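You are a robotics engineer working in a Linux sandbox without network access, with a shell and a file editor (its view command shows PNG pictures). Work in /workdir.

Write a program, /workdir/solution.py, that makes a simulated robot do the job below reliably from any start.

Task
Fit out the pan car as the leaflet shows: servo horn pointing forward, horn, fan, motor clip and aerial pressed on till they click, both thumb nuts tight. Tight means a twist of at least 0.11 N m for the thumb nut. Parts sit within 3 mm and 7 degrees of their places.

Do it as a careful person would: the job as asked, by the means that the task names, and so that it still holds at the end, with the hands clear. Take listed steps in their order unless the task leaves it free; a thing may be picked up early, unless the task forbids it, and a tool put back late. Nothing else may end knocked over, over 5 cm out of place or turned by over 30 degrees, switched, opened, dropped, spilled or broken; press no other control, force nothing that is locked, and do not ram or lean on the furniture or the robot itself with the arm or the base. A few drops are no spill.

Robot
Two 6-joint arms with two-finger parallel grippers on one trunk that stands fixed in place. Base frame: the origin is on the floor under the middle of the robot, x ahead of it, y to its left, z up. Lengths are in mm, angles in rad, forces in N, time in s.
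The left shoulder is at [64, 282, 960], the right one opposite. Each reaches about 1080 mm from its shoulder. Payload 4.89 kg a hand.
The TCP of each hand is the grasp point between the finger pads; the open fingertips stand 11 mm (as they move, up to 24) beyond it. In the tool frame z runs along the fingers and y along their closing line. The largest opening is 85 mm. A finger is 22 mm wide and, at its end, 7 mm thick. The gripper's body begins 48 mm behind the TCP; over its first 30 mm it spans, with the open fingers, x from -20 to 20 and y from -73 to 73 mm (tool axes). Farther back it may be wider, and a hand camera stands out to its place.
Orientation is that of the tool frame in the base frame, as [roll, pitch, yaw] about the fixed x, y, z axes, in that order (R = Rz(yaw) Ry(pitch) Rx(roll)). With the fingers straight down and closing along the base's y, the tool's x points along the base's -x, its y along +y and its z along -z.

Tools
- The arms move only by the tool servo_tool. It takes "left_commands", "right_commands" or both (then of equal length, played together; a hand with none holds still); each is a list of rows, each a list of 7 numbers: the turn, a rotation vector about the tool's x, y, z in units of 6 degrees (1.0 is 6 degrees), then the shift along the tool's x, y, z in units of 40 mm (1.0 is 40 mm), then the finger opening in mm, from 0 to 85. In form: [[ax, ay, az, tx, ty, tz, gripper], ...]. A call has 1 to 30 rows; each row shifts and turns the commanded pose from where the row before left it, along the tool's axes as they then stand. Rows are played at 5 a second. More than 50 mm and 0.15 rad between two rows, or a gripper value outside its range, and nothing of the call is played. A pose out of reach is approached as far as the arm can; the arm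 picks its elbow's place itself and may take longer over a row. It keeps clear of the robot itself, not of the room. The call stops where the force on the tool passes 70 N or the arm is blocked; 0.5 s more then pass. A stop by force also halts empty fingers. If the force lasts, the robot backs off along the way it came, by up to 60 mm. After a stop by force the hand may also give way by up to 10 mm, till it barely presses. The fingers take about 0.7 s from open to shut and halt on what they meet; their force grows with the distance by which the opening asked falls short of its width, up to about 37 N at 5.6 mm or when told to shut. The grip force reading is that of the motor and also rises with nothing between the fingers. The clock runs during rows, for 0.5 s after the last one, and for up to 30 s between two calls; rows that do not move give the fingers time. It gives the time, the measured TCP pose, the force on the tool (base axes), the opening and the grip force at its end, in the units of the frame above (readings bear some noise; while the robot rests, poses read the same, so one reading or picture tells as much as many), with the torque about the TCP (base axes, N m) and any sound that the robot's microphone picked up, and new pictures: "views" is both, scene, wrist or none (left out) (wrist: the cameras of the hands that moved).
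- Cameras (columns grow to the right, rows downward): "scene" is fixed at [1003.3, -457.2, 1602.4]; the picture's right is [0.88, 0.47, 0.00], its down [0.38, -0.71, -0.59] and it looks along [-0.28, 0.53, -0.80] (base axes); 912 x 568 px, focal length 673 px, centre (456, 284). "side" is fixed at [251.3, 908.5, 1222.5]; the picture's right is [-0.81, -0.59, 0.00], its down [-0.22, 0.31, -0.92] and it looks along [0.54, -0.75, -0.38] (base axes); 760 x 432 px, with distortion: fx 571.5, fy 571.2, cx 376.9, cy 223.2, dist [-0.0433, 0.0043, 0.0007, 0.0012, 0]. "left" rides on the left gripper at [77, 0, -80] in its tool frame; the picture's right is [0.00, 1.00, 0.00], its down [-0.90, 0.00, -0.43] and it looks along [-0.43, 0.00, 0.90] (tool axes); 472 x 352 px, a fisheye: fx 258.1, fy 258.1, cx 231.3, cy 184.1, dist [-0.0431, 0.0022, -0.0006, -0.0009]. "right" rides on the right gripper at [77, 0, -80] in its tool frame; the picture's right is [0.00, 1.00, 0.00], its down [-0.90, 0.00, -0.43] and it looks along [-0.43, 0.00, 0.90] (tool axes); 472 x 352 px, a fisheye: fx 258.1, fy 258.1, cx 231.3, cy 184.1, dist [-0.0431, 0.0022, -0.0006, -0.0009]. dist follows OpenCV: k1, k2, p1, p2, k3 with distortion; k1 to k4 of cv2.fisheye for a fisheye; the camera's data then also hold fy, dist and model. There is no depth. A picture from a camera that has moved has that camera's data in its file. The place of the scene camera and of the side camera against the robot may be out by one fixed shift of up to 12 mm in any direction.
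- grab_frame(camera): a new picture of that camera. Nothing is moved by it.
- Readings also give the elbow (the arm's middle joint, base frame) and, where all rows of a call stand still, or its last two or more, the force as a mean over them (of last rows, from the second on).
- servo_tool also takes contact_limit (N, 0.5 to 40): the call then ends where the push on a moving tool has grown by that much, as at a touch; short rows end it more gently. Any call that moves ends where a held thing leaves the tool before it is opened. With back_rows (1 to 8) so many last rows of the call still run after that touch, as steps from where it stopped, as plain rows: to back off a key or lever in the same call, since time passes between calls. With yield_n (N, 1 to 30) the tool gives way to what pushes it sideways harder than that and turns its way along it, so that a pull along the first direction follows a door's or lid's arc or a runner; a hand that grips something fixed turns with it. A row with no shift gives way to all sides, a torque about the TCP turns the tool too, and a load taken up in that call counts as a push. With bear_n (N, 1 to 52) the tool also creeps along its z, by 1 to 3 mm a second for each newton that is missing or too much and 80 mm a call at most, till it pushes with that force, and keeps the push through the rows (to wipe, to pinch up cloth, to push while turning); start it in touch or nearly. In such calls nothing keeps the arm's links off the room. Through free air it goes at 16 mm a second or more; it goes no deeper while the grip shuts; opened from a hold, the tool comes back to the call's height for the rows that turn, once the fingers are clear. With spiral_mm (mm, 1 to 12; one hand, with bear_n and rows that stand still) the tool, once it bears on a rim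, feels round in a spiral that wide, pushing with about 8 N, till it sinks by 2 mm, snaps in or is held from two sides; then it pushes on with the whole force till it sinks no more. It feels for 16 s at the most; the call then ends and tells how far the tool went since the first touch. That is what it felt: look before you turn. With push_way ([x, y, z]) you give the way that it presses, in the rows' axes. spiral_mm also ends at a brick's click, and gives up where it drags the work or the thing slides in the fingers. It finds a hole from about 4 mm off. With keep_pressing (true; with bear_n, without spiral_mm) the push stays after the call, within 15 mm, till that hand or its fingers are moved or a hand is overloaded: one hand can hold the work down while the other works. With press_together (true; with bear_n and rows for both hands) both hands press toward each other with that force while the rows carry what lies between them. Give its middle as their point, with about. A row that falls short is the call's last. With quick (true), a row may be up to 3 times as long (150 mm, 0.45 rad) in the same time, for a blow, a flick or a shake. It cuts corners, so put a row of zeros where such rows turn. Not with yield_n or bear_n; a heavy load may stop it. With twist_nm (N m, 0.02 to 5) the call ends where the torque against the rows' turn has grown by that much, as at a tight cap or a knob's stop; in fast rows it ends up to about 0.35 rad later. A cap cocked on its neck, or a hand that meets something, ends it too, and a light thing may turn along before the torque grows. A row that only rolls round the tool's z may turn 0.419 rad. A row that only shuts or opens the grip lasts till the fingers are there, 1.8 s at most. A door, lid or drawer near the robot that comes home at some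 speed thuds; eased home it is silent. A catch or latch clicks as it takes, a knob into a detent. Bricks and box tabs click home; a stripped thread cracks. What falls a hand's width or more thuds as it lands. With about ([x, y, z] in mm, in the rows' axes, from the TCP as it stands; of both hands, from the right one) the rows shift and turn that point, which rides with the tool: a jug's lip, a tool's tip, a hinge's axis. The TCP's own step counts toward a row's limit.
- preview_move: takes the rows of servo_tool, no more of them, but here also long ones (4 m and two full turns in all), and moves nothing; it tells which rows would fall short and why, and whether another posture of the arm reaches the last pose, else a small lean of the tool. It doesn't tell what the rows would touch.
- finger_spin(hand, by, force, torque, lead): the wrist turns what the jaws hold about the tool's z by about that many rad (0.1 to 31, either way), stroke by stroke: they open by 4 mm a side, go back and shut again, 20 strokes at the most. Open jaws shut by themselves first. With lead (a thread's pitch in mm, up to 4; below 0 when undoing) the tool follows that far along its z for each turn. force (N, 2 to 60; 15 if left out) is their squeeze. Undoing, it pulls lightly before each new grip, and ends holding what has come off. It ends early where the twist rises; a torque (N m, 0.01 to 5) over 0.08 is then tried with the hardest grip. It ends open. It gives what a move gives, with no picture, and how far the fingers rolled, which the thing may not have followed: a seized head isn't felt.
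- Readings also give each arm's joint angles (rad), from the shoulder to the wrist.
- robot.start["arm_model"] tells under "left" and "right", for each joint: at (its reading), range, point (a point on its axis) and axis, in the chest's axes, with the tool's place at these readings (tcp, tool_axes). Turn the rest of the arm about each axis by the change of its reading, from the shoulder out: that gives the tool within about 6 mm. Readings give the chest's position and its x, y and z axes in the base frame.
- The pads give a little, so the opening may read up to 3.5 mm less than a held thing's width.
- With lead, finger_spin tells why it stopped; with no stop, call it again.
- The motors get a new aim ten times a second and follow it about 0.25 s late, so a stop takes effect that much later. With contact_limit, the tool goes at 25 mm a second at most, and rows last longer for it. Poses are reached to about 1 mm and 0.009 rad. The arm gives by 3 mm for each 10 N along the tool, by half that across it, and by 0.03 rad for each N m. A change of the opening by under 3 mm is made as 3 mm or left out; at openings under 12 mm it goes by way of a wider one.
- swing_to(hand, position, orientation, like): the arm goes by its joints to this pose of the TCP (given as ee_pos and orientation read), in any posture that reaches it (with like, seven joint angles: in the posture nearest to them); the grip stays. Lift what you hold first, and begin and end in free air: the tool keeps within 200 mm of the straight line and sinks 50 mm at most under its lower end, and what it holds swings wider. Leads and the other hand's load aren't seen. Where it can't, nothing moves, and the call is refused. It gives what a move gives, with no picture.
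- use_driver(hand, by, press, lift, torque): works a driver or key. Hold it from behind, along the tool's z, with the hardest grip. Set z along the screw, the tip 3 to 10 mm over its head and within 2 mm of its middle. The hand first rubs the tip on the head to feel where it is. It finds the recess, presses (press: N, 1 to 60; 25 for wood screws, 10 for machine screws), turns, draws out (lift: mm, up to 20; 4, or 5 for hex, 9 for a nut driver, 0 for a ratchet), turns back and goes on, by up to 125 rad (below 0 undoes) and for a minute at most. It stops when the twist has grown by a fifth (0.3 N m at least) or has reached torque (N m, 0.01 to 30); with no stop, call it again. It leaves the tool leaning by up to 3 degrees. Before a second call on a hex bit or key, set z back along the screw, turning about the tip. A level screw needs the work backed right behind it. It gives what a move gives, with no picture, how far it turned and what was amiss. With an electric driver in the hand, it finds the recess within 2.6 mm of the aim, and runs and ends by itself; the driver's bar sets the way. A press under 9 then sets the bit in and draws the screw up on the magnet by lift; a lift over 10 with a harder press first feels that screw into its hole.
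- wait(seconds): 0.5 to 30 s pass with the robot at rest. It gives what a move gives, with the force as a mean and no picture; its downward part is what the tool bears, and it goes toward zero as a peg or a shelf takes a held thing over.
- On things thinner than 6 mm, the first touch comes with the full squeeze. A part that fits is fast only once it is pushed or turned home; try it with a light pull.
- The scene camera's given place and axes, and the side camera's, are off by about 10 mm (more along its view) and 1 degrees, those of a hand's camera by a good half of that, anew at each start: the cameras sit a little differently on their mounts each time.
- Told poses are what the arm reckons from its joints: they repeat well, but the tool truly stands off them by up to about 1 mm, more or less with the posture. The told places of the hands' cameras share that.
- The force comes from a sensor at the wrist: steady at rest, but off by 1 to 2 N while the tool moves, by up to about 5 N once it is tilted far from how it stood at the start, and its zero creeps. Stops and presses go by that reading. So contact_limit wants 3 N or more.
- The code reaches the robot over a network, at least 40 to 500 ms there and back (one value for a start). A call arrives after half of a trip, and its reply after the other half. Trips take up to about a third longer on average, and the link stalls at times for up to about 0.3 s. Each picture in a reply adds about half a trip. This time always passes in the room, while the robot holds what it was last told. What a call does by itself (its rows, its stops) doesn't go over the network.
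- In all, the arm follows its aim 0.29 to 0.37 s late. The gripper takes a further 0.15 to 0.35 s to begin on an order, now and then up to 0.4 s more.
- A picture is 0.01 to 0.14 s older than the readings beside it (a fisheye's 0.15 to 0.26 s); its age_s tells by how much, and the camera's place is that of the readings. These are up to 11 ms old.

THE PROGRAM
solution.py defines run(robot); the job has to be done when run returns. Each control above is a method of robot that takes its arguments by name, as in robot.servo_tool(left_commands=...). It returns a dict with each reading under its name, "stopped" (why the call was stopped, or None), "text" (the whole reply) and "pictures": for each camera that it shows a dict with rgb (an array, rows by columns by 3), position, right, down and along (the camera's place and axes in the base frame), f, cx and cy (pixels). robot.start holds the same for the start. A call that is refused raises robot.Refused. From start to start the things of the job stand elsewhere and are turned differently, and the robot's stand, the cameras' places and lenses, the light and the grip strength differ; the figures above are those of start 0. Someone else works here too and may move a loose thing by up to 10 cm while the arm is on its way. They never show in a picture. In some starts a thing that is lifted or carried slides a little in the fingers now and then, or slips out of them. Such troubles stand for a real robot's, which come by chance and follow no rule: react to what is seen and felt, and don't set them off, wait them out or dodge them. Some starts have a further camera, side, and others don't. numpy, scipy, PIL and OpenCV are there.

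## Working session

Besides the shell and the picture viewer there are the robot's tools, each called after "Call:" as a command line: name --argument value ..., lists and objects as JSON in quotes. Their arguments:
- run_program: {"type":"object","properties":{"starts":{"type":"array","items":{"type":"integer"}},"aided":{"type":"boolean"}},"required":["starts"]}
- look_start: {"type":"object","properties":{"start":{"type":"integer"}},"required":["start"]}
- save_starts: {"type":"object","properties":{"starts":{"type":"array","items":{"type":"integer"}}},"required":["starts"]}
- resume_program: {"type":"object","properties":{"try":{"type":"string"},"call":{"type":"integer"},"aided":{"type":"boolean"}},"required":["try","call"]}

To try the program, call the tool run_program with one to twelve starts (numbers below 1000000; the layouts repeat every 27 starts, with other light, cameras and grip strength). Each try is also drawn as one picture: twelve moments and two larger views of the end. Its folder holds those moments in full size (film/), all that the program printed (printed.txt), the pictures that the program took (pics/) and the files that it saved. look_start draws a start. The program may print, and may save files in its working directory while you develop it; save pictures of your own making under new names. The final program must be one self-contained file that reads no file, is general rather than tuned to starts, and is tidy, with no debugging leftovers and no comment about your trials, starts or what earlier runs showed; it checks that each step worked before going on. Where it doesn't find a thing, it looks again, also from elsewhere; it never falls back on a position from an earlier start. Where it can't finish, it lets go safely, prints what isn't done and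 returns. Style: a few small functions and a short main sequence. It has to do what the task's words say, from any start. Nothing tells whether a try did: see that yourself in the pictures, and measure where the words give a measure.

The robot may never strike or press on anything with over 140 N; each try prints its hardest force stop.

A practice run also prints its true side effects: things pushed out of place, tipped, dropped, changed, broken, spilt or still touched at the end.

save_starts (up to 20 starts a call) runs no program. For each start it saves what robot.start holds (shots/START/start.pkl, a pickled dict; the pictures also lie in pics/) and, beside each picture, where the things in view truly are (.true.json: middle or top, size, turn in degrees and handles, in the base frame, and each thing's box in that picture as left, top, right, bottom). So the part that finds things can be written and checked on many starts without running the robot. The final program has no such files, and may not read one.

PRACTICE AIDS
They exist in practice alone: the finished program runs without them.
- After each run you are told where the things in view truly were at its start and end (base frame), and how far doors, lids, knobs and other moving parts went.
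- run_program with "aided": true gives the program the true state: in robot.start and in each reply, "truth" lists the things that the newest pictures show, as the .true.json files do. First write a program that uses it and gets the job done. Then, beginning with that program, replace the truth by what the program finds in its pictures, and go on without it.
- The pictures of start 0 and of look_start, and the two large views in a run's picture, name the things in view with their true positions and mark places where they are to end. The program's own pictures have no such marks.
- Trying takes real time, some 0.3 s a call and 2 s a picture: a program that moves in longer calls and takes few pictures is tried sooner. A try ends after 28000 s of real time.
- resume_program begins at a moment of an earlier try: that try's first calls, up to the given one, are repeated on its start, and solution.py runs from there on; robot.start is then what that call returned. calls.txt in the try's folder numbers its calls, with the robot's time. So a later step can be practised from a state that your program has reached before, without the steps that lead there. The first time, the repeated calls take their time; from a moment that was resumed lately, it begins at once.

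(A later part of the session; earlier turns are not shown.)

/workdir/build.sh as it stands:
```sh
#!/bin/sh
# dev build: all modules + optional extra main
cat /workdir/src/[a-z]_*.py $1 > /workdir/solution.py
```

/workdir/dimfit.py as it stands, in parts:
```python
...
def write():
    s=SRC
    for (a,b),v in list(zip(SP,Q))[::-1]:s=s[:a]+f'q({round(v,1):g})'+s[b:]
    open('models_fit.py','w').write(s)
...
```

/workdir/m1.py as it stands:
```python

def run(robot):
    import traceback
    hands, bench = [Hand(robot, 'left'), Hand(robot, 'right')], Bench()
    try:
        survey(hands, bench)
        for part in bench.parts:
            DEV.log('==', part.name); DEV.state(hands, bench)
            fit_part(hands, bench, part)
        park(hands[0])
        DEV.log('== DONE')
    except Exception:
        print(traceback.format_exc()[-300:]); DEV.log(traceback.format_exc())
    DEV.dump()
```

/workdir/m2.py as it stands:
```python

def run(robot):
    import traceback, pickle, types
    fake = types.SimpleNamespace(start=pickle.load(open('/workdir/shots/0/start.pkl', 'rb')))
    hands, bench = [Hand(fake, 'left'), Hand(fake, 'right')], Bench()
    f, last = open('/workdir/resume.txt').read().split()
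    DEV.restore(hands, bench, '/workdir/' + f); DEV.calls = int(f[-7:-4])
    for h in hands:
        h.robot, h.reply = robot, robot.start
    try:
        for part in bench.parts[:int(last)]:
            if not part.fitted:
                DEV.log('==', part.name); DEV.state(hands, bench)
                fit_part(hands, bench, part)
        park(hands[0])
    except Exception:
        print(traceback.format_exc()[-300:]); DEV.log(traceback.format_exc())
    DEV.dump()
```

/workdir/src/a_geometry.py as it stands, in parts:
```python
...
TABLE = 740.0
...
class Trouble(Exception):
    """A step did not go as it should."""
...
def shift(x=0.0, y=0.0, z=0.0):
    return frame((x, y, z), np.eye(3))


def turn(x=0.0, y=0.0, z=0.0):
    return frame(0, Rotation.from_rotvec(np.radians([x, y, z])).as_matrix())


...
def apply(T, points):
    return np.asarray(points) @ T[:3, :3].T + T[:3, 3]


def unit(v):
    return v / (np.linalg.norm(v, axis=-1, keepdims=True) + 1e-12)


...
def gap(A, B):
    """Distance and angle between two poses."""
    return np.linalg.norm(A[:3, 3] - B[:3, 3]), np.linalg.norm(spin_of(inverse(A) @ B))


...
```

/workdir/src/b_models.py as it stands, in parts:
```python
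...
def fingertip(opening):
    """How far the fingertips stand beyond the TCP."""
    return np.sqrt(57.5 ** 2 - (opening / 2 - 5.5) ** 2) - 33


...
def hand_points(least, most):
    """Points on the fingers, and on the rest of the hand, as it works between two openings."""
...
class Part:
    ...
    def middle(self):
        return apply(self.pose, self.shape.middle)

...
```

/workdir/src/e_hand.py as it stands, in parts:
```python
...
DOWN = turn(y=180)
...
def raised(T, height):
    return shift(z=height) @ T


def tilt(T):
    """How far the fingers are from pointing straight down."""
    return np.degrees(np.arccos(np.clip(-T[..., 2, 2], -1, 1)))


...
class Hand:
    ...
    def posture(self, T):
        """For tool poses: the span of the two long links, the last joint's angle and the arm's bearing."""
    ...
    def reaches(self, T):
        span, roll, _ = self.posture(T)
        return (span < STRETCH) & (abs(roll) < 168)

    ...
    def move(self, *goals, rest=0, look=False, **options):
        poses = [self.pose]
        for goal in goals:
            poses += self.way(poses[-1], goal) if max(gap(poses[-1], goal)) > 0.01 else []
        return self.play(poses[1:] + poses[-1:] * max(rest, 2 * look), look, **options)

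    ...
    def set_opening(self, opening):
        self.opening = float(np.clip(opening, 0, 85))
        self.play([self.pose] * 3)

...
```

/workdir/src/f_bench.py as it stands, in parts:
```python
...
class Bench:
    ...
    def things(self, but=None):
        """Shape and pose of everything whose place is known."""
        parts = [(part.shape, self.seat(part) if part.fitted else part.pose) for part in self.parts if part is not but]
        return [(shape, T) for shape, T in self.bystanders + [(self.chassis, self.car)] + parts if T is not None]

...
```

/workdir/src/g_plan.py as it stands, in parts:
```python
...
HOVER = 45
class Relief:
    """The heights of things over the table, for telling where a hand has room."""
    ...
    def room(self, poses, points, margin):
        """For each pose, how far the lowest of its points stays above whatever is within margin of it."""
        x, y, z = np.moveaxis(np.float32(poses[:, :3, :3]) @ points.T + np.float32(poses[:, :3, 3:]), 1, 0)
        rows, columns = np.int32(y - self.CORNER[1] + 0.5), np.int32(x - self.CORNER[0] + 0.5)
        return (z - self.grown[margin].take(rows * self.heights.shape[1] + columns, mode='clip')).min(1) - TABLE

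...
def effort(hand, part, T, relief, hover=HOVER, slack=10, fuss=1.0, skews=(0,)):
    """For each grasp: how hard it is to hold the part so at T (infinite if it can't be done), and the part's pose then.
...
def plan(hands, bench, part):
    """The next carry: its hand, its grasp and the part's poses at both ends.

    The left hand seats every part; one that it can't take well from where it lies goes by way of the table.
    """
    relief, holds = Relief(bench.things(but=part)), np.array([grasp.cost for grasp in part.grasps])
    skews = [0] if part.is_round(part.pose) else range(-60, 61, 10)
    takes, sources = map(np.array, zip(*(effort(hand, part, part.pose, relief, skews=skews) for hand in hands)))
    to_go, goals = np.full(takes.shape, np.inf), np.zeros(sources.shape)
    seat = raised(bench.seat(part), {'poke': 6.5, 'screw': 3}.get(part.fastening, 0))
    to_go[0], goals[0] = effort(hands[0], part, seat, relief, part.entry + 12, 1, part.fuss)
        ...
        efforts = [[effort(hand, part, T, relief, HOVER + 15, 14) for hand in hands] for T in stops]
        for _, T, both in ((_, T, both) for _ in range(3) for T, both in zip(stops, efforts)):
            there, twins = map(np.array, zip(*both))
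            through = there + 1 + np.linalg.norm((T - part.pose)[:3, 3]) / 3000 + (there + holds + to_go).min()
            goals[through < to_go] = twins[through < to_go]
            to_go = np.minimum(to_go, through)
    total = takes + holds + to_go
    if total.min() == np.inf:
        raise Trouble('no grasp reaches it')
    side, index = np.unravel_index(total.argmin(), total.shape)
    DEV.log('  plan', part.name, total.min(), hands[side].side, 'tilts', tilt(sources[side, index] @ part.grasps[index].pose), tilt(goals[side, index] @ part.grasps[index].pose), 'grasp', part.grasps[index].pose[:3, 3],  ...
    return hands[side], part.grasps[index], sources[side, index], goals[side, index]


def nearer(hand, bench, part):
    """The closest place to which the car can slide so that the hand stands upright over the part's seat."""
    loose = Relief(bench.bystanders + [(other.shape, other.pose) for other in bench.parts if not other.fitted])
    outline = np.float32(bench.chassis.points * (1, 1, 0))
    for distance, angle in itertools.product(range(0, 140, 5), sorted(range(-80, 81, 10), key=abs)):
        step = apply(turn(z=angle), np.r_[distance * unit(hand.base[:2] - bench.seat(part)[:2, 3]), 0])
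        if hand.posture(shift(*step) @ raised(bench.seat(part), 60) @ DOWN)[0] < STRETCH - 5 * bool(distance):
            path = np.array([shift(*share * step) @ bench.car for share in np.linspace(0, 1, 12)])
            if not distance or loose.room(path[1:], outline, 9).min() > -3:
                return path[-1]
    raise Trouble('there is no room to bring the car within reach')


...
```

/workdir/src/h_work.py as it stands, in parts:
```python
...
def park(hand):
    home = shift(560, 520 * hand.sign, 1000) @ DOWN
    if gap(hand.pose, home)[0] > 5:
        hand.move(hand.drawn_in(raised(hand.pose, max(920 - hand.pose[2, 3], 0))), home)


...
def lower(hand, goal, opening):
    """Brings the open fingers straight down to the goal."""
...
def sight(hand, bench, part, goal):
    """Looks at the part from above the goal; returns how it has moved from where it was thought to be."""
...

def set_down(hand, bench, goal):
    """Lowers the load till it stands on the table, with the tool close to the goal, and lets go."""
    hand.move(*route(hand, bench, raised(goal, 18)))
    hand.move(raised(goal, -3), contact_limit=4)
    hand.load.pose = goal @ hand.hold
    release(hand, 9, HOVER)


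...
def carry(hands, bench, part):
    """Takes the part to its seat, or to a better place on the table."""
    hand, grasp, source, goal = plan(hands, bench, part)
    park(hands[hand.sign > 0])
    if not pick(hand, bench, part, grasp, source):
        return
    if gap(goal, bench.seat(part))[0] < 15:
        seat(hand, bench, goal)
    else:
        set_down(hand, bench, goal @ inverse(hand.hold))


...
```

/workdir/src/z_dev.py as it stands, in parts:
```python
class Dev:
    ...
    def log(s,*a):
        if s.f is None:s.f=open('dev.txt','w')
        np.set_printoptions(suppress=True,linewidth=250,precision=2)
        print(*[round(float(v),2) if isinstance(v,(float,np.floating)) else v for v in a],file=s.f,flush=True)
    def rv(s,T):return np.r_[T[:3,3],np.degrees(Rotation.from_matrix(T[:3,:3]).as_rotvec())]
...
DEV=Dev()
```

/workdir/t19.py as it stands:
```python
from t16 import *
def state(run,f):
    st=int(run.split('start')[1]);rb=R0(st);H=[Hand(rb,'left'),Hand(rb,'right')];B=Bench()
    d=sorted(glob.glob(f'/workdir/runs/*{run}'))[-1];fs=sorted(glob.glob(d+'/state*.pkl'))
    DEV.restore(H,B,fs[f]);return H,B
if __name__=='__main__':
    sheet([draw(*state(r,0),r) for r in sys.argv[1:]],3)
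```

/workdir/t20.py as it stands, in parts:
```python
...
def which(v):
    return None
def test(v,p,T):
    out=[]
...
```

View /workdir/v/a.png

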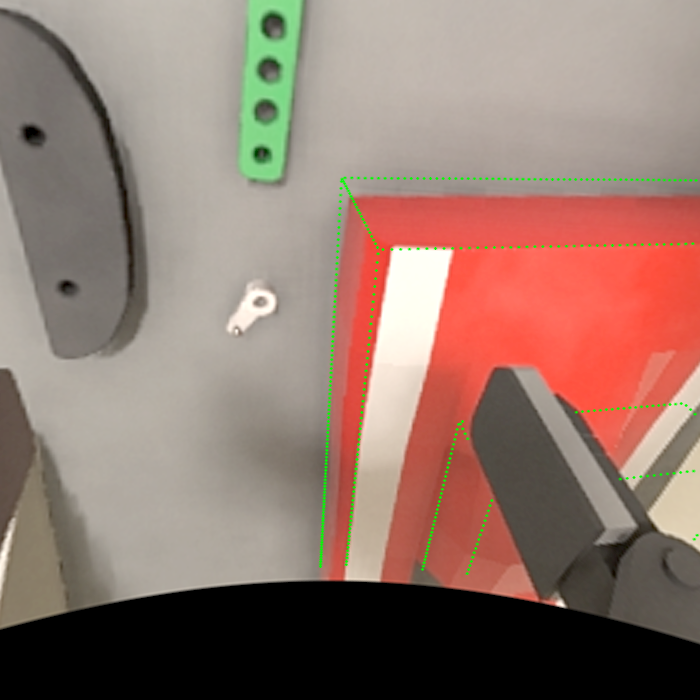

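```bash
cd /workdir; export OMP_NUM_THREADS=1; python3 - <<'E'
def sub(f,a,b):
    s=open(f).read();assert s.count(a)==1,(f,a,s.count(a));open(f,'w').write(s.replace(a,b))
f='src/g_plan.py'
sub(f,'''    """The next carry: its hand, its grasp and the part's poses at both ends.
''','''    """The next carry: its hand, its grasp and the part's poses at both ends; None if no grasp reaches the part.
''')
sub(f,"""        raise Trouble('no grasp reaches it')
""","""        return None
""")
sub(f,'''def nearer(hand''','''def pushes(hand, part, relief, whole, way, distance):
    """The tool poses from which the shut fingers can push a part that far along the way."""
    fingers, bulk = hand_points(0, 0)
    inward = np.cross((0, 0, 1), unit(np.r_[hand.base[:2] - part.middle()[:2], 0]))
    for lean, yaw in itertools.product(range(0, 50, 10), range(0, 360, 90)):
        axes = turn(*lean * inward) @ turn(z=np.degrees(np.arctan2(way[1], way[0])) + yaw) @ DOWN @ shift(z=-fingertip(0))
        level = shift(*part.middle()[:2], TABLE + 2 - apply(axes, fingers)[:, 2].min()) @ axes
        starts = np.array([shift(*-back * way) @ level for back in range(12, 90, 3)])
        for start in starts[whole.room(starts, fingers, 3) > 1][:1]:
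            path = np.array([shift(*step * way) @ start for step in np.linspace(0, distance + 4, 8)])
            if (hand.reaches(np.r_[path, raised(path, HOVER)]).all() and relief.room(path, fingers, 1).min() > 1
                    and relief.room(path, bulk, 9).min() > 4):
                yield start


def plan_nudge(hands, bench, part):
    """A push that brings a part to where it can be grasped: its hand, the tool's first pose and the shift."""
    relief, whole, options = Relief(bench.things(but=part)), Relief(bench.things()), []
    for angle, distance in itertools.product(range(0, 360, 20), (25, 50, 80)):
        way = turn(z=angle)[:3, 0]
        path = np.array([shift(*step * way) @ part.pose for step in np.linspace(8, distance, 8)])
        if relief.room(path, np.float32(part.shape.points), 1).min() > -1 and path[-1][0, 3] > bench.edge + 20:
            ease = min(effort(hand, part, path[-1], relief, slack=22, skews=(-20, 0, 20))[0].min() for hand in hands)
            options += [(ease + distance / 50 + tilt(start) / 30, hand, start, distance * way)
                        for hand in hands if ease < np.inf for start in pushes(hand, part, relief, whole, way, distance)]
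    if not options:
        raise Trouble('no grasp reaches it')
    DEV.log('  nudge', len(options), min(options, key=first)[0], min(options, key=first)[3], tilt(min(options, key=first)[2]))  #D
    return min(options, key=first)[1:]


def nearer(hand''')
f='src/h_work.py'
sub(f,'''    hand, grasp, source, goal = plan(hands, bench, part)
    park''','''    if not (planned := plan(hands, bench, part)):
        return nudge(hands, bench, part)
    hand, grasp, source, goal = planned
    park''')
sub(f,'''def set_down(''','''def nudge(hands, bench, part):
    """Pushes a part that no grasp reaches over the table, with the shut fingertips."""
    hand, start, step = plan_nudge(hands, bench, part)
    park(hands[hand.sign > 0])
    moved = sight(hand, bench, part, raised(start, 20))
    if gap(moved @ start, start)[0] < 4:
        hand.set_opening(0)
        lower(hand, start, 0)
        hand.move(shift(*step + 4 * unit(step)) @ start, contact_limit=10)
        part.pose = shift(*(hand.pose - start)[:2, 3]) @ part.pose
        hand.move(raised(hand.pose, HOVER))


def set_down(''')
E
cat > t25.py <<'E'
from t19 import *
DEV.log=print
H,B=state(sys.argv[1],int(sys.argv[2]))
p=[p for p in B.parts if not p.fitted][0]
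t=time.time();print(plan(H,B,p));h,s,w=plan_nudge(H,B,p);print(time.time()-t,h.side,DEV.rv(s),h.posture(s));p.pose=shift(*w)@p.pose;plan(H,B,p)
E
python3 t25.py 018_start1 2; ls runs/018_start1 | grep state | head -4;  echo "runs/018_start1/$(ls runs/018_start1 | grep state | sed -n 3p) 3" > resume.txt; ./build.sh m2.py
```

```text
None
  nudge 2 6.725690863823264 [-46.98 -17.1    0.  ] 19.999999999999975
0.8972804546356201 left [1022.82  429.4   767.96 -136.65   95.68  -24.07] (np.float64(775.6328575866735), np.float64(101.18192130363154), np.float64(9.369475557311695))
  plan horn 0.6333191513164248 left tilts 3.8806806375219386e-05 0.1718577126433389 grasp [-0.    0.   29.48] to [858.44 178.32 787.16]
state014.pkl
state027.pkl
state040.pkl
state090.pkl
```

```bash
cd /workdir; export OMP_NUM_THREADS=1; sed -i 's/and relief.room(path, bulk, 9).min() > 4):/and relief.room(path, bulk, 3).min() > 3):/' src/g_plan.py; python3 t25.py 018_start1 2; python3 t25.py 017_start1 2;  ./build.sh m2.py; cat resume.txt
```

```text
None
  nudge 8 6.725690863823264 [-46.98 -17.1    0.  ] 19.999999999999975
0.8978722095489502 left [1022.82  429.4   767.96   93.39  133.38   16.5 ] (np.float64(775.6328575866737), np.float64(-78.81807869636849), np.float64(9.369475557311699))
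  plan horn 0.6333191513164248 left tilts 3.8806806375219386e-05 0.1718577126433389 grasp [-0.    0.   29.48] to [858.44 178.32 787.16]
None
  nudge 8 6.725611575161802 [-46.98 -17.1    0.  ] 19.999999999999954
0.8531928062438965 left [1023.37  429.89  767.96   93.4   133.38   16.51] (np.float64(776.1943475759831), np.float64(-78.84168499096863), np.float64(9.39269918345624))
  plan horn 0.633332062636791 left tilts 1.6266572668182135e-05 0.023641488334349346 grasp [-0.    0.   29.48] to [858.46 178.39 786.79]
runs/018_start1/state040.pkl 3
```

Call:
resume_program --try "runs/018_start1" --call 40

```text
start 1: the program ran to its end; ended at 190 s after 24 calls; force stops 0; side effects: none; picture: runs/020_start1/film.png
truly, at the start (base frame, mm): pan car chassis middle [854.0, 107.0, 769.0], turned -93.0 degrees; steering servo middle [695.0, 360.0, 761.0], turned 80.0 degrees; radio receiver middle [665.0, 463.0, 748.0], turned 169.0 degrees; speed controller middle [699.0, 37.0, 752.0], turned -36.0 degrees; lap transponder middle [671.0, -123.0, 747.0], turned 64.0 degrees; short race battery middle [844.0, -311.0, 752.0], turned 81.0 degrees; battery strap middle [716.0, -71.0, 745.0], turned 175.0 degrees; foam bumper middle [963.0, 353.0, 749.0], turned -88.0 degrees; bumper brace middle [905.0, 427.0, 744.0], turned -93.0 degrees; brushless motor middle [1026.0, -214.0, 758.0], turned -27.0 degrees; servo horn middle [1009.0, 421.0, 745.0], turned 149.0 degrees; cooling fan middle [804.0, -214.0, 745.0], turned -12.0 degrees; motor clip middle [653.0, 246.0, 747.0], turned 20.0 degrees; aerial mast middle [670.0, 419.0, 782.0], turned -116.0 degrees; thumb nut middle [968.0, -202.0, 746.0], turned -60.0 degrees; thumb nut middle [890.0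, -100.0, 746.0], turned -67.0 degrees
truly, at the end (base frame, mm): pan car chassis middle [854.0, 107.0, 769.0], turned -93.0 degrees; steering servo middle [849.0, 179.0, 770.0], turned -93.0 degrees; radio receiver middle [665.0, 463.0, 748.0], turned 169.0 degrees; speed controller middle [699.0, 37.0, 752.0], turned -36.0 degrees; lap transponder middle [861.0, 220.0, 767.0], turned 87.0 degrees; short race battery middle [844.0, -311.0, 752.0], turned 81.0 degrees; battery strap middle [716.0, -71.0, 745.0], turned 175.0 degrees; foam bumper middle [963.0, 353.0, 749.0], turned -88.0 degrees; bumper brace middle [905.0, 427.0, 744.0], turned -93.0 degrees; brushless motor middle [1026.0, -214.0, 758.0], turned -27.0 degrees; servo horn middle [859.0, 187.0, 792.0], turned -93.0 degrees; cooling fan middle [804.0, -214.0, 745.0], turned -12.0 degrees; motor clip middle [653.0, 246.0, 747.0], turned 20.0 degrees; aerial mast middle [670.0, 419.0, 782.0], turned -116.0 degrees; thumb nut middle [968.0, -202.0, 746.0], turned -60.0 degrees; thumb nut middle [890.0, -100.0, 746.0], turned -67.0 degrees
```

```bash
cd /workdir; ./build.sh m1.py; cp -r src bak/src_021
```

```text
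(no output)
```

Call:
run_program --starts '[9,10,11,12,15,16,17,19]' --aided true

```text
start 9: the program ran to its end; ended at 1192 s after 357 calls; force stops 0; side effects: none; picture: runs/021_start9/film.png
truly, at the start (base frame, mm): pan car chassis middle [845.0, 116.0, 769.0], turned -90.0 degrees; steering servo middle [669.0, 238.0, 761.0], turned 29.0 degrees; radio receiver middle [653.0, 387.0, 748.0], turned 84.0 degrees; speed controller middle [660.0, -159.0, 752.0], turned -138.0 degrees; lap transponder middle [664.0, 39.0, 747.0], turned 23.0 degrees; short race battery middle [964.0, -120.0, 752.0], turned 82.0 degrees; battery strap middle [897.0, -313.0, 745.0], turned -15.0 degrees; foam bumper middle [871.0, 377.0, 749.0], turned 19.0 degrees; bumper brace middle [1005.0, 105.0, 744.0], turned -4.0 degrees; brushless motor middle [652.0, -56.0, 758.0], turned 178.0 degrees; servo horn middle [797.0, 497.0, 745.0], turned -82.0 degrees; cooling fan middle [666.0, 150.0, 745.0], turned 119.0 degrees; motor clip middle [804.0, -243.0, 747.0], turned -68.0 degrees; aerial mast middle [790.0, 350.0, 782.0], turned -95.0 degrees; thumb nut middle [892.0, -201.0, 746.0], turned 13.0 degrees; thumb nut middle [727.0, -232.0, 746.0], turned -106.0 degrees
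truly, at the end (base frame, mm): pan car chassis middle [840.0, 113.0, 769.0], turned -90.0 degrees; steering servo middle [830.0, 185.0, 770.0], turned -90.0 degrees; radio receiver middle [803.0, 137.0, 757.0], turned 90.0 degrees; speed controller middle [875.0, 138.0, 761.0], turned -90.0 degrees; lap transponder middle [840.0, 228.0, 767.0], turned 90.0 degrees; short race battery middle [840.0, 73.0, 762.0], turned 90.0 degrees; battery strap middle [840.0, 72.0, 779.0], turned -90.0 degrees; foam bumper middle [839.0, 275.0, 758.0], turned -90.0 degrees; bumper brace middle [840.0, 269.0, 771.0], turned -90.0 degrees; brushless motor middle [847.0, 5.0, 769.0], turned -90.0 degrees; servo horn middle [840.0, 193.0, 792.0], turned -89.0 degrees; cooling fan middle [875.0, 138.0, 774.0], turned 90.0 degrees; motor clip middle [822.0, 5.0, 780.0], turned 86.0 degrees; aerial mast middle [836.0, 137.0, 794.0], turned -111.0 degrees; thumb nut middle [780.0, 72.0, 784.0], turned 26.0 degrees; thumb nut middle [900.0, 73.0, 784.0], turned -68.0 degrees
foam bumper: the fingers did not shut on it

start 10: the program ran to its end; ended at 956 s after 288 calls; force stops 0; side effects: none; picture: runs/021_start10/film.png
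truly, at the start (base frame, mm): pan car chassis middle [829.0, 313.0, 769.0], turned -88.0 degrees; steering servo middle [709.0, 732.0, 761.0], turned 151.0 degrees; radio receiver middle [675.0, 332.0, 748.0], turned 5.0 degrees; speed controller middle [719.0, 552.0, 752.0], turned -20.0 degrees; lap transponder middle [977.0, 345.0, 747.0], turned 85.0 degrees; short race battery middle [926.0, 34.0, 752.0], turned -104.0 degrees; battery strap middle [981.0, 182.0, 745.0], turned 1.0 degrees; foam bumper middle [864.0, 567.0, 749.0], turned -104.0 degrees; bumper brace middle [874.0, 653.0, 744.0], turned 85.0 degrees; brushless motor middle [697.0, 57.0, 758.0], turned -176.0 degrees; servo horn middle [681.0, 482.0, 745.0], turned 22.0 degrees; cooling fan middle [808.0, -44.0, 745.0], turned -24.0 degrees; motor clip middle [670.0, 400.0, 747.0], turned 101.0 degrees; aerial mast middle [748.0, 623.0, 782.0], turned -114.0 degrees; thumb nut middle [674.0, 142.0, 746.0], turned 104.0 degrees; thumb nut middle [643.0, 63.0, 746.0], turned -51.0 degrees
truly, at the end (base frame, mm): pan car chassis middle [829.0, 310.0, 769.0], turned -88.0 degrees; steering servo middle [817.0, 380.0, 770.0], turned -88.0 degrees; radio receiver middle [791.0, 331.0, 757.0], turned 92.0 degrees; speed controller middle [863.0, 334.0, 761.0], turned -88.0 degrees; lap transponder middle [825.0, 423.0, 767.0], turned 92.0 degrees; short race battery middle [831.0, 269.0, 762.0], turned -88.0 degrees; battery strap middle [831.0, 268.0, 779.0], turned 92.0 degrees; foam bumper middle [823.0, 471.0, 758.0], turned -88.0 degrees; bumper brace middle [824.0, 465.0, 771.0], turned 93.0 degrees; brushless motor middle [840.0, 201.0, 769.0], turned -88.0 degrees; servo horn middle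 [827.0, 389.0, 792.0], turned -87.0 degrees; cooling fan middle [863.0, 334.0, 774.0], turned 3.0 degrees; motor clip middle [815.0, 200.0, 780.0], turned 92.0 degrees; aerial mast middle [824.0, 333.0, 794.0], turned -142.0 degrees; thumb nut middle [771.0, 267.0, 784.0], turned 117.0 degrees; thumb nut middle [891.0, 271.0, 784.0], turned -37.0 degrees
foam bumper: the fingers did not shut on it

start 11: the program ran to its end; ended at 655 s after 180 calls; force stops 1, the hardest at 102 N; side effects: none; picture: runs/021_start11/film.png
truly, at the start (base frame, mm): pan car chassis middle [853.0, 269.0, 769.0], turned -94.0 degrees; steering servo middle [738.0, 608.0, 761.0], turned -116.0 degrees; radio receiver middle [692.0, 381.0, 748.0], turned 163.0 degrees; speed controller middle [690.0, 82.0, 752.0], turned -9.0 degrees; lap transponder middle [682.0, 251.0, 747.0], turned -79.0 degrees; short race battery middle [896.0, 9.0, 752.0], turned -36.0 degrees; battery strap middle [995.0, 225.0, 745.0], turned -4.0 degrees; foam bumper middle [897.0, 513.0, 749.0], turned -86.0 degrees; bumper brace middle [666.0, 480.0, 744.0], turned 172.0 degrees; brushless motor middle [840.0, -231.0, 758.0], turned 61.0 degrees; servo horn middle [849.0, 590.0, 745.0], turned -150.0 degrees; cooling fan middle [807.0, -71.0, 745.0], turned 6.0 degrees; motor clip middle [767.0, -145.0, 747.0], turned 126.0 degrees; aerial mast middle [684.0, 556.0, 782.0], turned -79.0 degrees; thumb nut middle [662.0, -56.0, 746.0], turned 174.0 degrees; thumb nut middle [681.0, 152.0, 746.0], turned 139.0 degrees
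truly, at the end (base frame, mm): pan car chassis middle [849.0, 271.0, 769.0], turned -93.0 degrees; steering servo middle [833.0, 344.0, 780.0], turned 177.0 degrees; radio receiver middle [692.0, 381.0, 748.0], turned 163.0 degrees; speed controller middle [690.0, 82.0, 752.0], turned -9.0 degrees; lap transponder middle [856.0, 386.0, 767.0], turned -93.0 degrees; short race battery middle [896.0, 9.0, 752.0], turned -36.0 degrees; battery strap middle [995.0, 225.0, 745.0], turned -4.0 degrees; foam bumper middle [897.0, 513.0, 749.0], turned -86.0 degrees; bumper brace middle [666.0, 480.0, 744.0], turned 172.0 degrees; brushless motor middle [840.0, -231.0, 758.0], turned 61.0 degrees; servo horn middle [857.0, 339.0, 762.0], turned 143.0 degrees; cooling fan middle [807.0, -71.0, 745.0], turned 6.0 degrees; motor clip middle [767.0, -145.0, 747.0], turned 126.0 degrees; aerial mast middle [684.0, 556.0, 782.0], turned -79.0 degrees; thumb nut middle [662.0, -56.0, 746.0], turned 174.0 degrees; thumb nut middle [681.0, 152.0, 746.0], turned 139.0 degrees
horn: it does not click
horn: stopped in row 5 (left hand): the force on the tool passed its limit at 102 N (the readings are from after the stop); the commanded pose is now the measured one
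horn: no grasp reaches it
horn: no grasp reaches it
horn: it is not where it was
horn: it is not where it was
horn: it is not where it was
horn: no grasp reaches it
hands, bench, part)
  File "solution.py", line 1245, in nudge
    hand, start, step = plan_nudge(hands, bench, part)
                        ~~~~~~~~~~^^^^^^^^^^^^^^^^^^^^
  File "solution.py", line 1052, in plan_nudge
    raise Trouble('no grasp reaches it')
<run_path>.Trouble: no grasp reaches it

start 12: the program ran to its end; ended at 1126 s after 321 calls; force stops 0; side effects: none; picture: runs/021_start12/film.png
truly, at the start (base frame, mm): pan car chassis middle [843.0, 227.0, 769.0], turned -91.0 degrees; steering servo middle [791.0, 464.0, 761.0], turned -94.0 degrees; radio receiver middle [645.0, 403.0, 748.0], turned -1.0 degrees; speed controller middle [1001.0, 382.0, 752.0], turned -103.0 degrees; lap transponder middle [1021.0, 437.0, 747.0], turned -21.0 degrees; short race battery middle [686.0, -142.0, 752.0], turned 30.0 degrees; battery strap middle [852.0, -167.0, 745.0], turned 119.0 degrees; foam bumper middle [910.0, 446.0, 749.0], turned -94.0 degrees; bumper brace middle [841.0, 546.0, 744.0], turned 81.0 degrees; brushless motor middle [862.0, -70.0, 758.0], turned 125.0 degrees; servo horn middle [732.0, 527.0, 745.0], turned 55.0 degrees; cooling fan middle [997.0, 277.0, 745.0], turned 64.0 degrees; motor clip middle [651.0, 60.0, 747.0], turned 74.0 degrees; aerial mast middle [642.0, 474.0, 782.0], turned -79.0 degrees; thumb nut middle [657.0, 143.0, 746.0], turned 158.0 degrees; thumb nut middle [705.0, -50.0, 746.0], turned -123.0 degrees
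truly, at the end (base frame, mm): pan car chassis middle [843.0, 224.0, 769.0], turned -91.0 degrees; steering servo middle [833.0, 295.0, 770.0], turned -91.0 degrees; radio receiver middle [805.0, 247.0, 757.0], turned -91.0 degrees; speed controller middle [878.0, 247.0, 761.0], turned -91.0 degrees; lap transponder middle [844.0, 338.0, 767.0], turned 89.0 degrees; short race battery middle [842.0, 183.0, 762.0], turned 90.0 degrees; battery strap middle [843.0, 183.0, 779.0], turned 90.0 degrees; foam bumper middle [911.0, 456.0, 749.0], turned -94.0 degrees; bumper brace middle [841.0, 546.0, 744.0], turned 81.0 degrees; brushless motor middle [848.0, 115.0, 769.0], turned 89.0 degrees; servo horn middle [843.0, 304.0, 792.0], turned -92.0 degrees; cooling fan middle [878.0, 247.0, 774.0], turned 90.0 degrees; motor clip middle [823.0, 115.0, 780.0], turned 87.0 degrees; aerial mast middle [642.0, 474.0, 782.0], turned -79.0 degrees; thumb nut middle [902.0, 183.0, 784.0], turned 113.0 degrees; thumb nut middle [782.0, 184.0, 784.0], turned -97.0 degrees
foam bumper: stopped in row 3 (left hand): the held thing left the tool; the commanded pose is now the measured one
foam bumper: the fingers did not shut on it
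foam bumper: the fingers did not shut on it
foam bumper: stopped in row 3 (left hand): the held thing left the tool; the commanded pose is now the measured one
foam bumper: the fingers did not shut on it
foam bumper: the fingers did not shut on it
foam bumper: the fingers did not shut on it
foam bumper: stopped in row 3 (left hand): the held thing left the tool; the commanded pose is now the measured one
* look), look, **options)
           ~~~~~~~~~^^^^^^^^^^^^^^^^^^^^^^^^^^^^^^^^^^^^^^^^^^^^^^^^^^^^^^^^^^^^^^^
  File "solution.py", line 805, in play
    raise Trouble(stopped)
<run_path>.Trouble: stopped in row 3 (left hand): the held thing left the tool; the commanded pose is now the measured one

start 15: the program ran to its end; ended at 1212 s after 321 calls; force stops 0; side effects: none; picture: runs/021_start15/film.png
truly, at the start (base frame, mm): pan car chassis middle [895.0, 225.0, 769.0], turned -95.0 degrees; steering servo middle [688.0, 560.0, 761.0], turned 95.0 degrees; radio receiver middle [709.0, 139.0, 748.0], turned 23.0 degrees; speed controller middle [687.0, 397.0, 752.0], turned -174.0 degrees; lap transponder middle [726.0, 211.0, 747.0], turned -6.0 degrees; short race battery middle [717.0, -93.0, 752.0], turned 7.0 degrees; battery strap middle [1030.0, -136.0, 745.0], turned 106.0 degrees; foam bumper middle [910.0, 446.0, 749.0], turned -94.0 degrees; bumper brace middle [896.0, 557.0, 744.0], turned 10.0 degrees; brushless motor middle [781.0, -250.0, 758.0], turned -45.0 degrees; servo horn middle [1045.0, 397.0, 745.0], turned 16.0 degrees; cooling fan middle [676.0, 284.0, 745.0], turned -23.0 degrees; motor clip middle [683.0, 51.0, 747.0], turned 12.0 degrees; aerial mast middle [810.0, 483.0, 782.0], turned -57.0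 degrees; thumb nut middle [849.0, -119.0, 746.0], turned 95.0 degrees; thumb nut middle [796.0, -104.0, 746.0], turned 31.0 degrees
truly, at the end (base frame, mm): pan car chassis middle [880.0, 223.0, 769.0], turned -95.0 degrees; steering servo middle [877.0, 296.0, 770.0], turned -95.0 degrees; radio receiver middle [845.0, 251.0, 757.0], turned 85.0 degrees; speed controller middle [916.0, 243.0, 761.0], turned 85.0 degrees; lap transponder middle [891.0, 337.0, 767.0], turned 85.0 degrees; short race battery middle [875.0, 183.0, 762.0], turned 85.0 degrees; battery strap middle [876.0, 183.0, 779.0], turned 84.0 degrees; foam bumper middle [895.0, 384.0, 758.0], turned -95.0 degrees; bumper brace middle [894.0, 378.0, 771.0], turned -95.0 degrees; brushless motor middle [875.0, 115.0, 769.0], turned -95.0 degrees; servo horn middle [888.0, 303.0, 792.0], turned -96.0 degrees; cooling fan middle [916.0, 243.0, 774.0], turned -5.0 degrees; motor clip middle [851.0, 117.0, 780.0], turned 80.0 degrees; aerial mast middle [878.0, 247.0, 794.0], turned -79.0 degrees; thumb nut middle [816.0, 189.0, 784.0], turned 112.0 degrees; thumb nut middle [935.0, 177.0, 784.0], turned 52.0 degrees

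start 16: the program ran to its end; ended at 767 s after 178 calls; force stops 0; side effects: none; picture: runs/021_start16/film.png
truly, at the start (base frame, mm): pan car chassis middle [890.0, 245.0, 769.0], turned -85.0 degrees; steering servo middle [680.0, 393.0, 761.0], turned 106.0 degrees; radio receiver middle [686.0, 249.0, 748.0], turned -33.0 degrees; speed controller middle [715.0, 179.0, 752.0], turned -62.0 degrees; lap transponder middle [654.0, 176.0, 747.0], turned 57.0 degrees; short race battery middle [786.0, -204.0, 752.0], turned -125.0 degrees; battery strap middle [926.0, -83.0, 745.0], turned -116.0 degrees; foam bumper middle [854.0, 647.0, 749.0], turned 83.0 degrees; bumper brace middle [671.0, 464.0, 744.0], turned 53.0 degrees; brushless motor middle [996.0, 9.0, 758.0], turned -58.0 degrees; servo horn middle [655.0, 330.0, 745.0], turned 37.0 degrees; cooling fan middle [800.0, -121.0, 745.0], turned 154.0 degrees; motor clip middle [683.0, 81.0, 747.0], turned -119.0 degrees; aerial mast middle [906.0, 557.0, 782.0], turned -55.0 degrees; thumb nut middle [674.0, -72.0, 746.0], turned -9.0 degrees; thumb nut middle [704.0, -22.0, 746.0], turned -92.0 degrees
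truly, at the end (base frame, mm): pan car chassis middle [890.0, 245.0, 769.0], turned -85.0 degrees; steering servo middle [936.0, 322.0, 757.0], turned -147.0 degrees; radio receiver middle [686.0, 249.0, 748.0], turned -33.0 degrees; speed controller middle [715.0, 179.0, 752.0], turned -62.0 degrees; lap transponder middle [879.0, 358.0, 767.0], turned 95.0 degrees; short race battery middle [786.0, -204.0, 752.0], turned -125.0 degrees; battery strap middle [926.0, -83.0, 745.0], turned -116.0 degrees; foam bumper middle [854.0, 647.0, 749.0], turned 83.0 degrees; bumper brace middle [671.0, 464.0, 744.0], turned 53.0 degrees; brushless motor middle [996.0, 9.0, 758.0], turned -58.0 degrees; servo horn middle [946.0, 351.0, 755.0], turned -79.0 degrees; cooling fan middle [800.0, -121.0, 745.0], turned 154.0 degrees; motor clip middle [683.0, 81.0, 747.0], turned -119.0 degrees; aerial mast middle [906.0, 557.0, 782.0], turned -55.0 degrees; thumb nut middle [674.0, -72.0, 746.0], turned -9.0 degrees; thumb nut middle [704.0, -22.0, 746.0], turned -92.0 degrees
horn: it does not click
horn: no grasp reaches it
horn: no grasp reaches it
horn: no grasp reaches it
horn: no grasp reaches it
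horn: no grasp reaches it
horn: no grasp reaches it
horn: no grasp reaches it
hands, bench, part)
  File "solution.py", line 1245, in nudge
    hand, start, step = plan_nudge(hands, bench, part)
                        ~~~~~~~~~~^^^^^^^^^^^^^^^^^^^^
  File "solution.py", line 1052, in plan_nudge
    raise Trouble('no grasp reaches it')
<run_path>.Trouble: no grasp reaches it

start 17: the program ran to its end; ended at 279 s after 86 calls; force stops 0; side effects: none; picture: runs/021_start17/film.png
truly, at the start (base frame, mm): pan car chassis middle [895.0, 316.0, 769.0], turned -90.0 degrees; steering servo middle [923.0, 643.0, 761.0], turned -160.0 degrees; radio receiver middle [735.0, 370.0, 748.0], turned 147.0 degrees; speed controller middle [737.0, 271.0, 752.0], turned -169.0 degrees; lap transponder middle [762.0, 565.0, 747.0], turned 56.0 degrees; short race battery middle [966.0, 75.0, 752.0], turned -88.0 degrees; battery strap middle [881.0, -31.0, 745.0], turned 82.0 degrees; foam bumper middle [948.0, 563.0, 749.0], turned -94.0 degrees; bumper brace middle [887.0, 738.0, 744.0], turned 81.0 degrees; brushless motor middle [718.0, 126.0, 758.0], turned 71.0 degrees; servo horn middle [750.0, 476.0, 745.0], turned -88.0 degrees; cooling fan middle [1041.0, 326.0, 745.0], turned -103.0 degrees; motor clip middle [857.0, -141.0, 747.0], turned -175.0 degrees; aerial mast middle [708.0, 468.0, 782.0], turned -65.0 degrees; thumb nut middle [776.0, 43.0, 746.0], turned 72.0 degrees; thumb nut middle [706.0, 29.0, 746.0], turned 58.0 degrees
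truly, at the end (base frame, mm): pan car chassis middle [895.0, 316.0, 769.0], turned -90.0 degrees; steering servo middle [884.0, 388.0, 770.0], turned -90.0 degrees; radio receiver middle [735.0, 370.0, 748.0], turned 147.0 degrees; speed controller middle [737.0, 271.0, 752.0], turned -169.0 degrees; lap transponder middle [894.0, 430.0, 767.0], turned 90.0 degrees; short race battery middle [966.0, 75.0, 752.0], turned -88.0 degrees; battery strap middle [881.0, -31.0, 745.0], turned 82.0 degrees; foam bumper middle [948.0, 563.0, 749.0], turned -94.0 degrees; bumper brace middle [887.0, 738.0, 744.0], turned 81.0 degrees; brushless motor middle [718.0, 126.0, 758.0], turned 71.0 degrees; servo horn middle [750.0, 476.0, 745.0], turned -88.0 degrees; cooling fan middle [1041.0, 326.0, 745.0], turned -103.0 degrees; motor clip middle [857.0, -141.0, 747.0], turned -175.0 degrees; aerial mast middle [759.0, 444.0, 745.0], turned -115.0 degrees; thumb nut middle [776.0, 43.0, 746.0], turned 72.0 degrees; thumb nut middle [706.0, 29.0, 746.0], turned 58.0 degrees
horn: the fingers met something
horn: the fingers met something
horn: the fingers met something
horn: the fingers met something
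horn: the fingers met something
horn: the fingers met something
horn: the fingers met something
horn: the fingers met something
  File "solution.py", line 1235, in pick
    lower(hand, T @ grasp.pose, gape(grasp.width, skew) + 10)
    ~~~~~^^^^^^^^^^^^^^^^^^^^^^^^^^^^^^^^^^^^^^^^^^^^^^^^^^^^
  File "solution.py", line 1184, in lower
    raise Trouble('the fingers met something')
<run_path>.Trouble: the fingers met something

start 19: the program ran to its end; ended at 1099 s after 330 calls; force stops 0; side effects: none; picture: runs/021_start19/film.png
truly, at the start (base frame, mm): pan car chassis middle [909.0, 185.0, 769.0], turned -83.0 degrees; steering servo middle [819.0, 420.0, 761.0], turned 86.0 degrees; radio receiver middle [716.0, 343.0, 748.0], turned -175.0 degrees; speed controller middle [738.0, 198.0, 752.0], turned -75.0 degrees; lap transponder middle [698.0, 290.0, 747.0], turned -12.0 degrees; short race battery middle [971.0, -61.0, 752.0], turned 90.0 degrees; battery strap middle [1009.0, -232.0, 745.0], turned -77.0 degrees; foam bumper middle [838.0, 549.0, 749.0], turned -175.0 degrees; bumper brace middle [1017.0, 439.0, 744.0], turned 160.0 degrees; brushless motor middle [748.0, -123.0, 758.0], turned -61.0 degrees; servo horn middle [703.0, 518.0, 745.0], turned 40.0 degrees; cooling fan middle [765.0, 470.0, 745.0], turned 129.0 degrees; motor clip middle [730.0, 100.0, 747.0], turned -60.0 degrees; aerial mast middle [895.0, 421.0, 782.0], turned -72.0 degrees; thumb nut middle [744.0, 32.0, 746.0], turned 6.0 degrees; thumb nut middle [839.0, -29.0, 746.0], turned -143.0 degrees
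truly, at the end (base frame, mm): pan car chassis middle [908.0, 177.0, 769.0], turned -82.0 degrees; steering servo middle [889.0, 246.0, 770.0], turned -82.0 degrees; radio receiver middle [868.0, 195.0, 757.0], turned 98.0 degrees; speed controller middle [939.0, 205.0, 761.0], turned -82.0 degrees; lap transponder middle [893.0, 290.0, 767.0], turned -82.0 degrees; short race battery middle [914.0, 136.0, 762.0], turned 98.0 degrees; battery strap middle [913.0, 137.0, 779.0], turned -82.0 degrees; foam bumper middle [886.0, 337.0, 758.0], turned -82.0 degrees; bumper brace middle [887.0, 330.0, 771.0], turned -82.0 degrees; brushless motor middle [929.0, 70.0, 769.0], turned 98.0 degrees; servo horn middle [898.0, 256.0, 792.0], turned -82.0 degrees; cooling fan middle [939.0, 205.0, 774.0], turned 98.0 degrees; motor clip middle [905.0, 67.0, 780.0], turned 96.0 degrees; aerial mast middle [901.0, 199.0, 794.0], turned -93.0 degrees; thumb nut middle [973.0, 145.0, 784.0], turned 23.0 degrees; thumb nut middle [854.0, 128.0, 784.0], turned -62.0 degrees
foam bumper: the fingers did not shut on it
```

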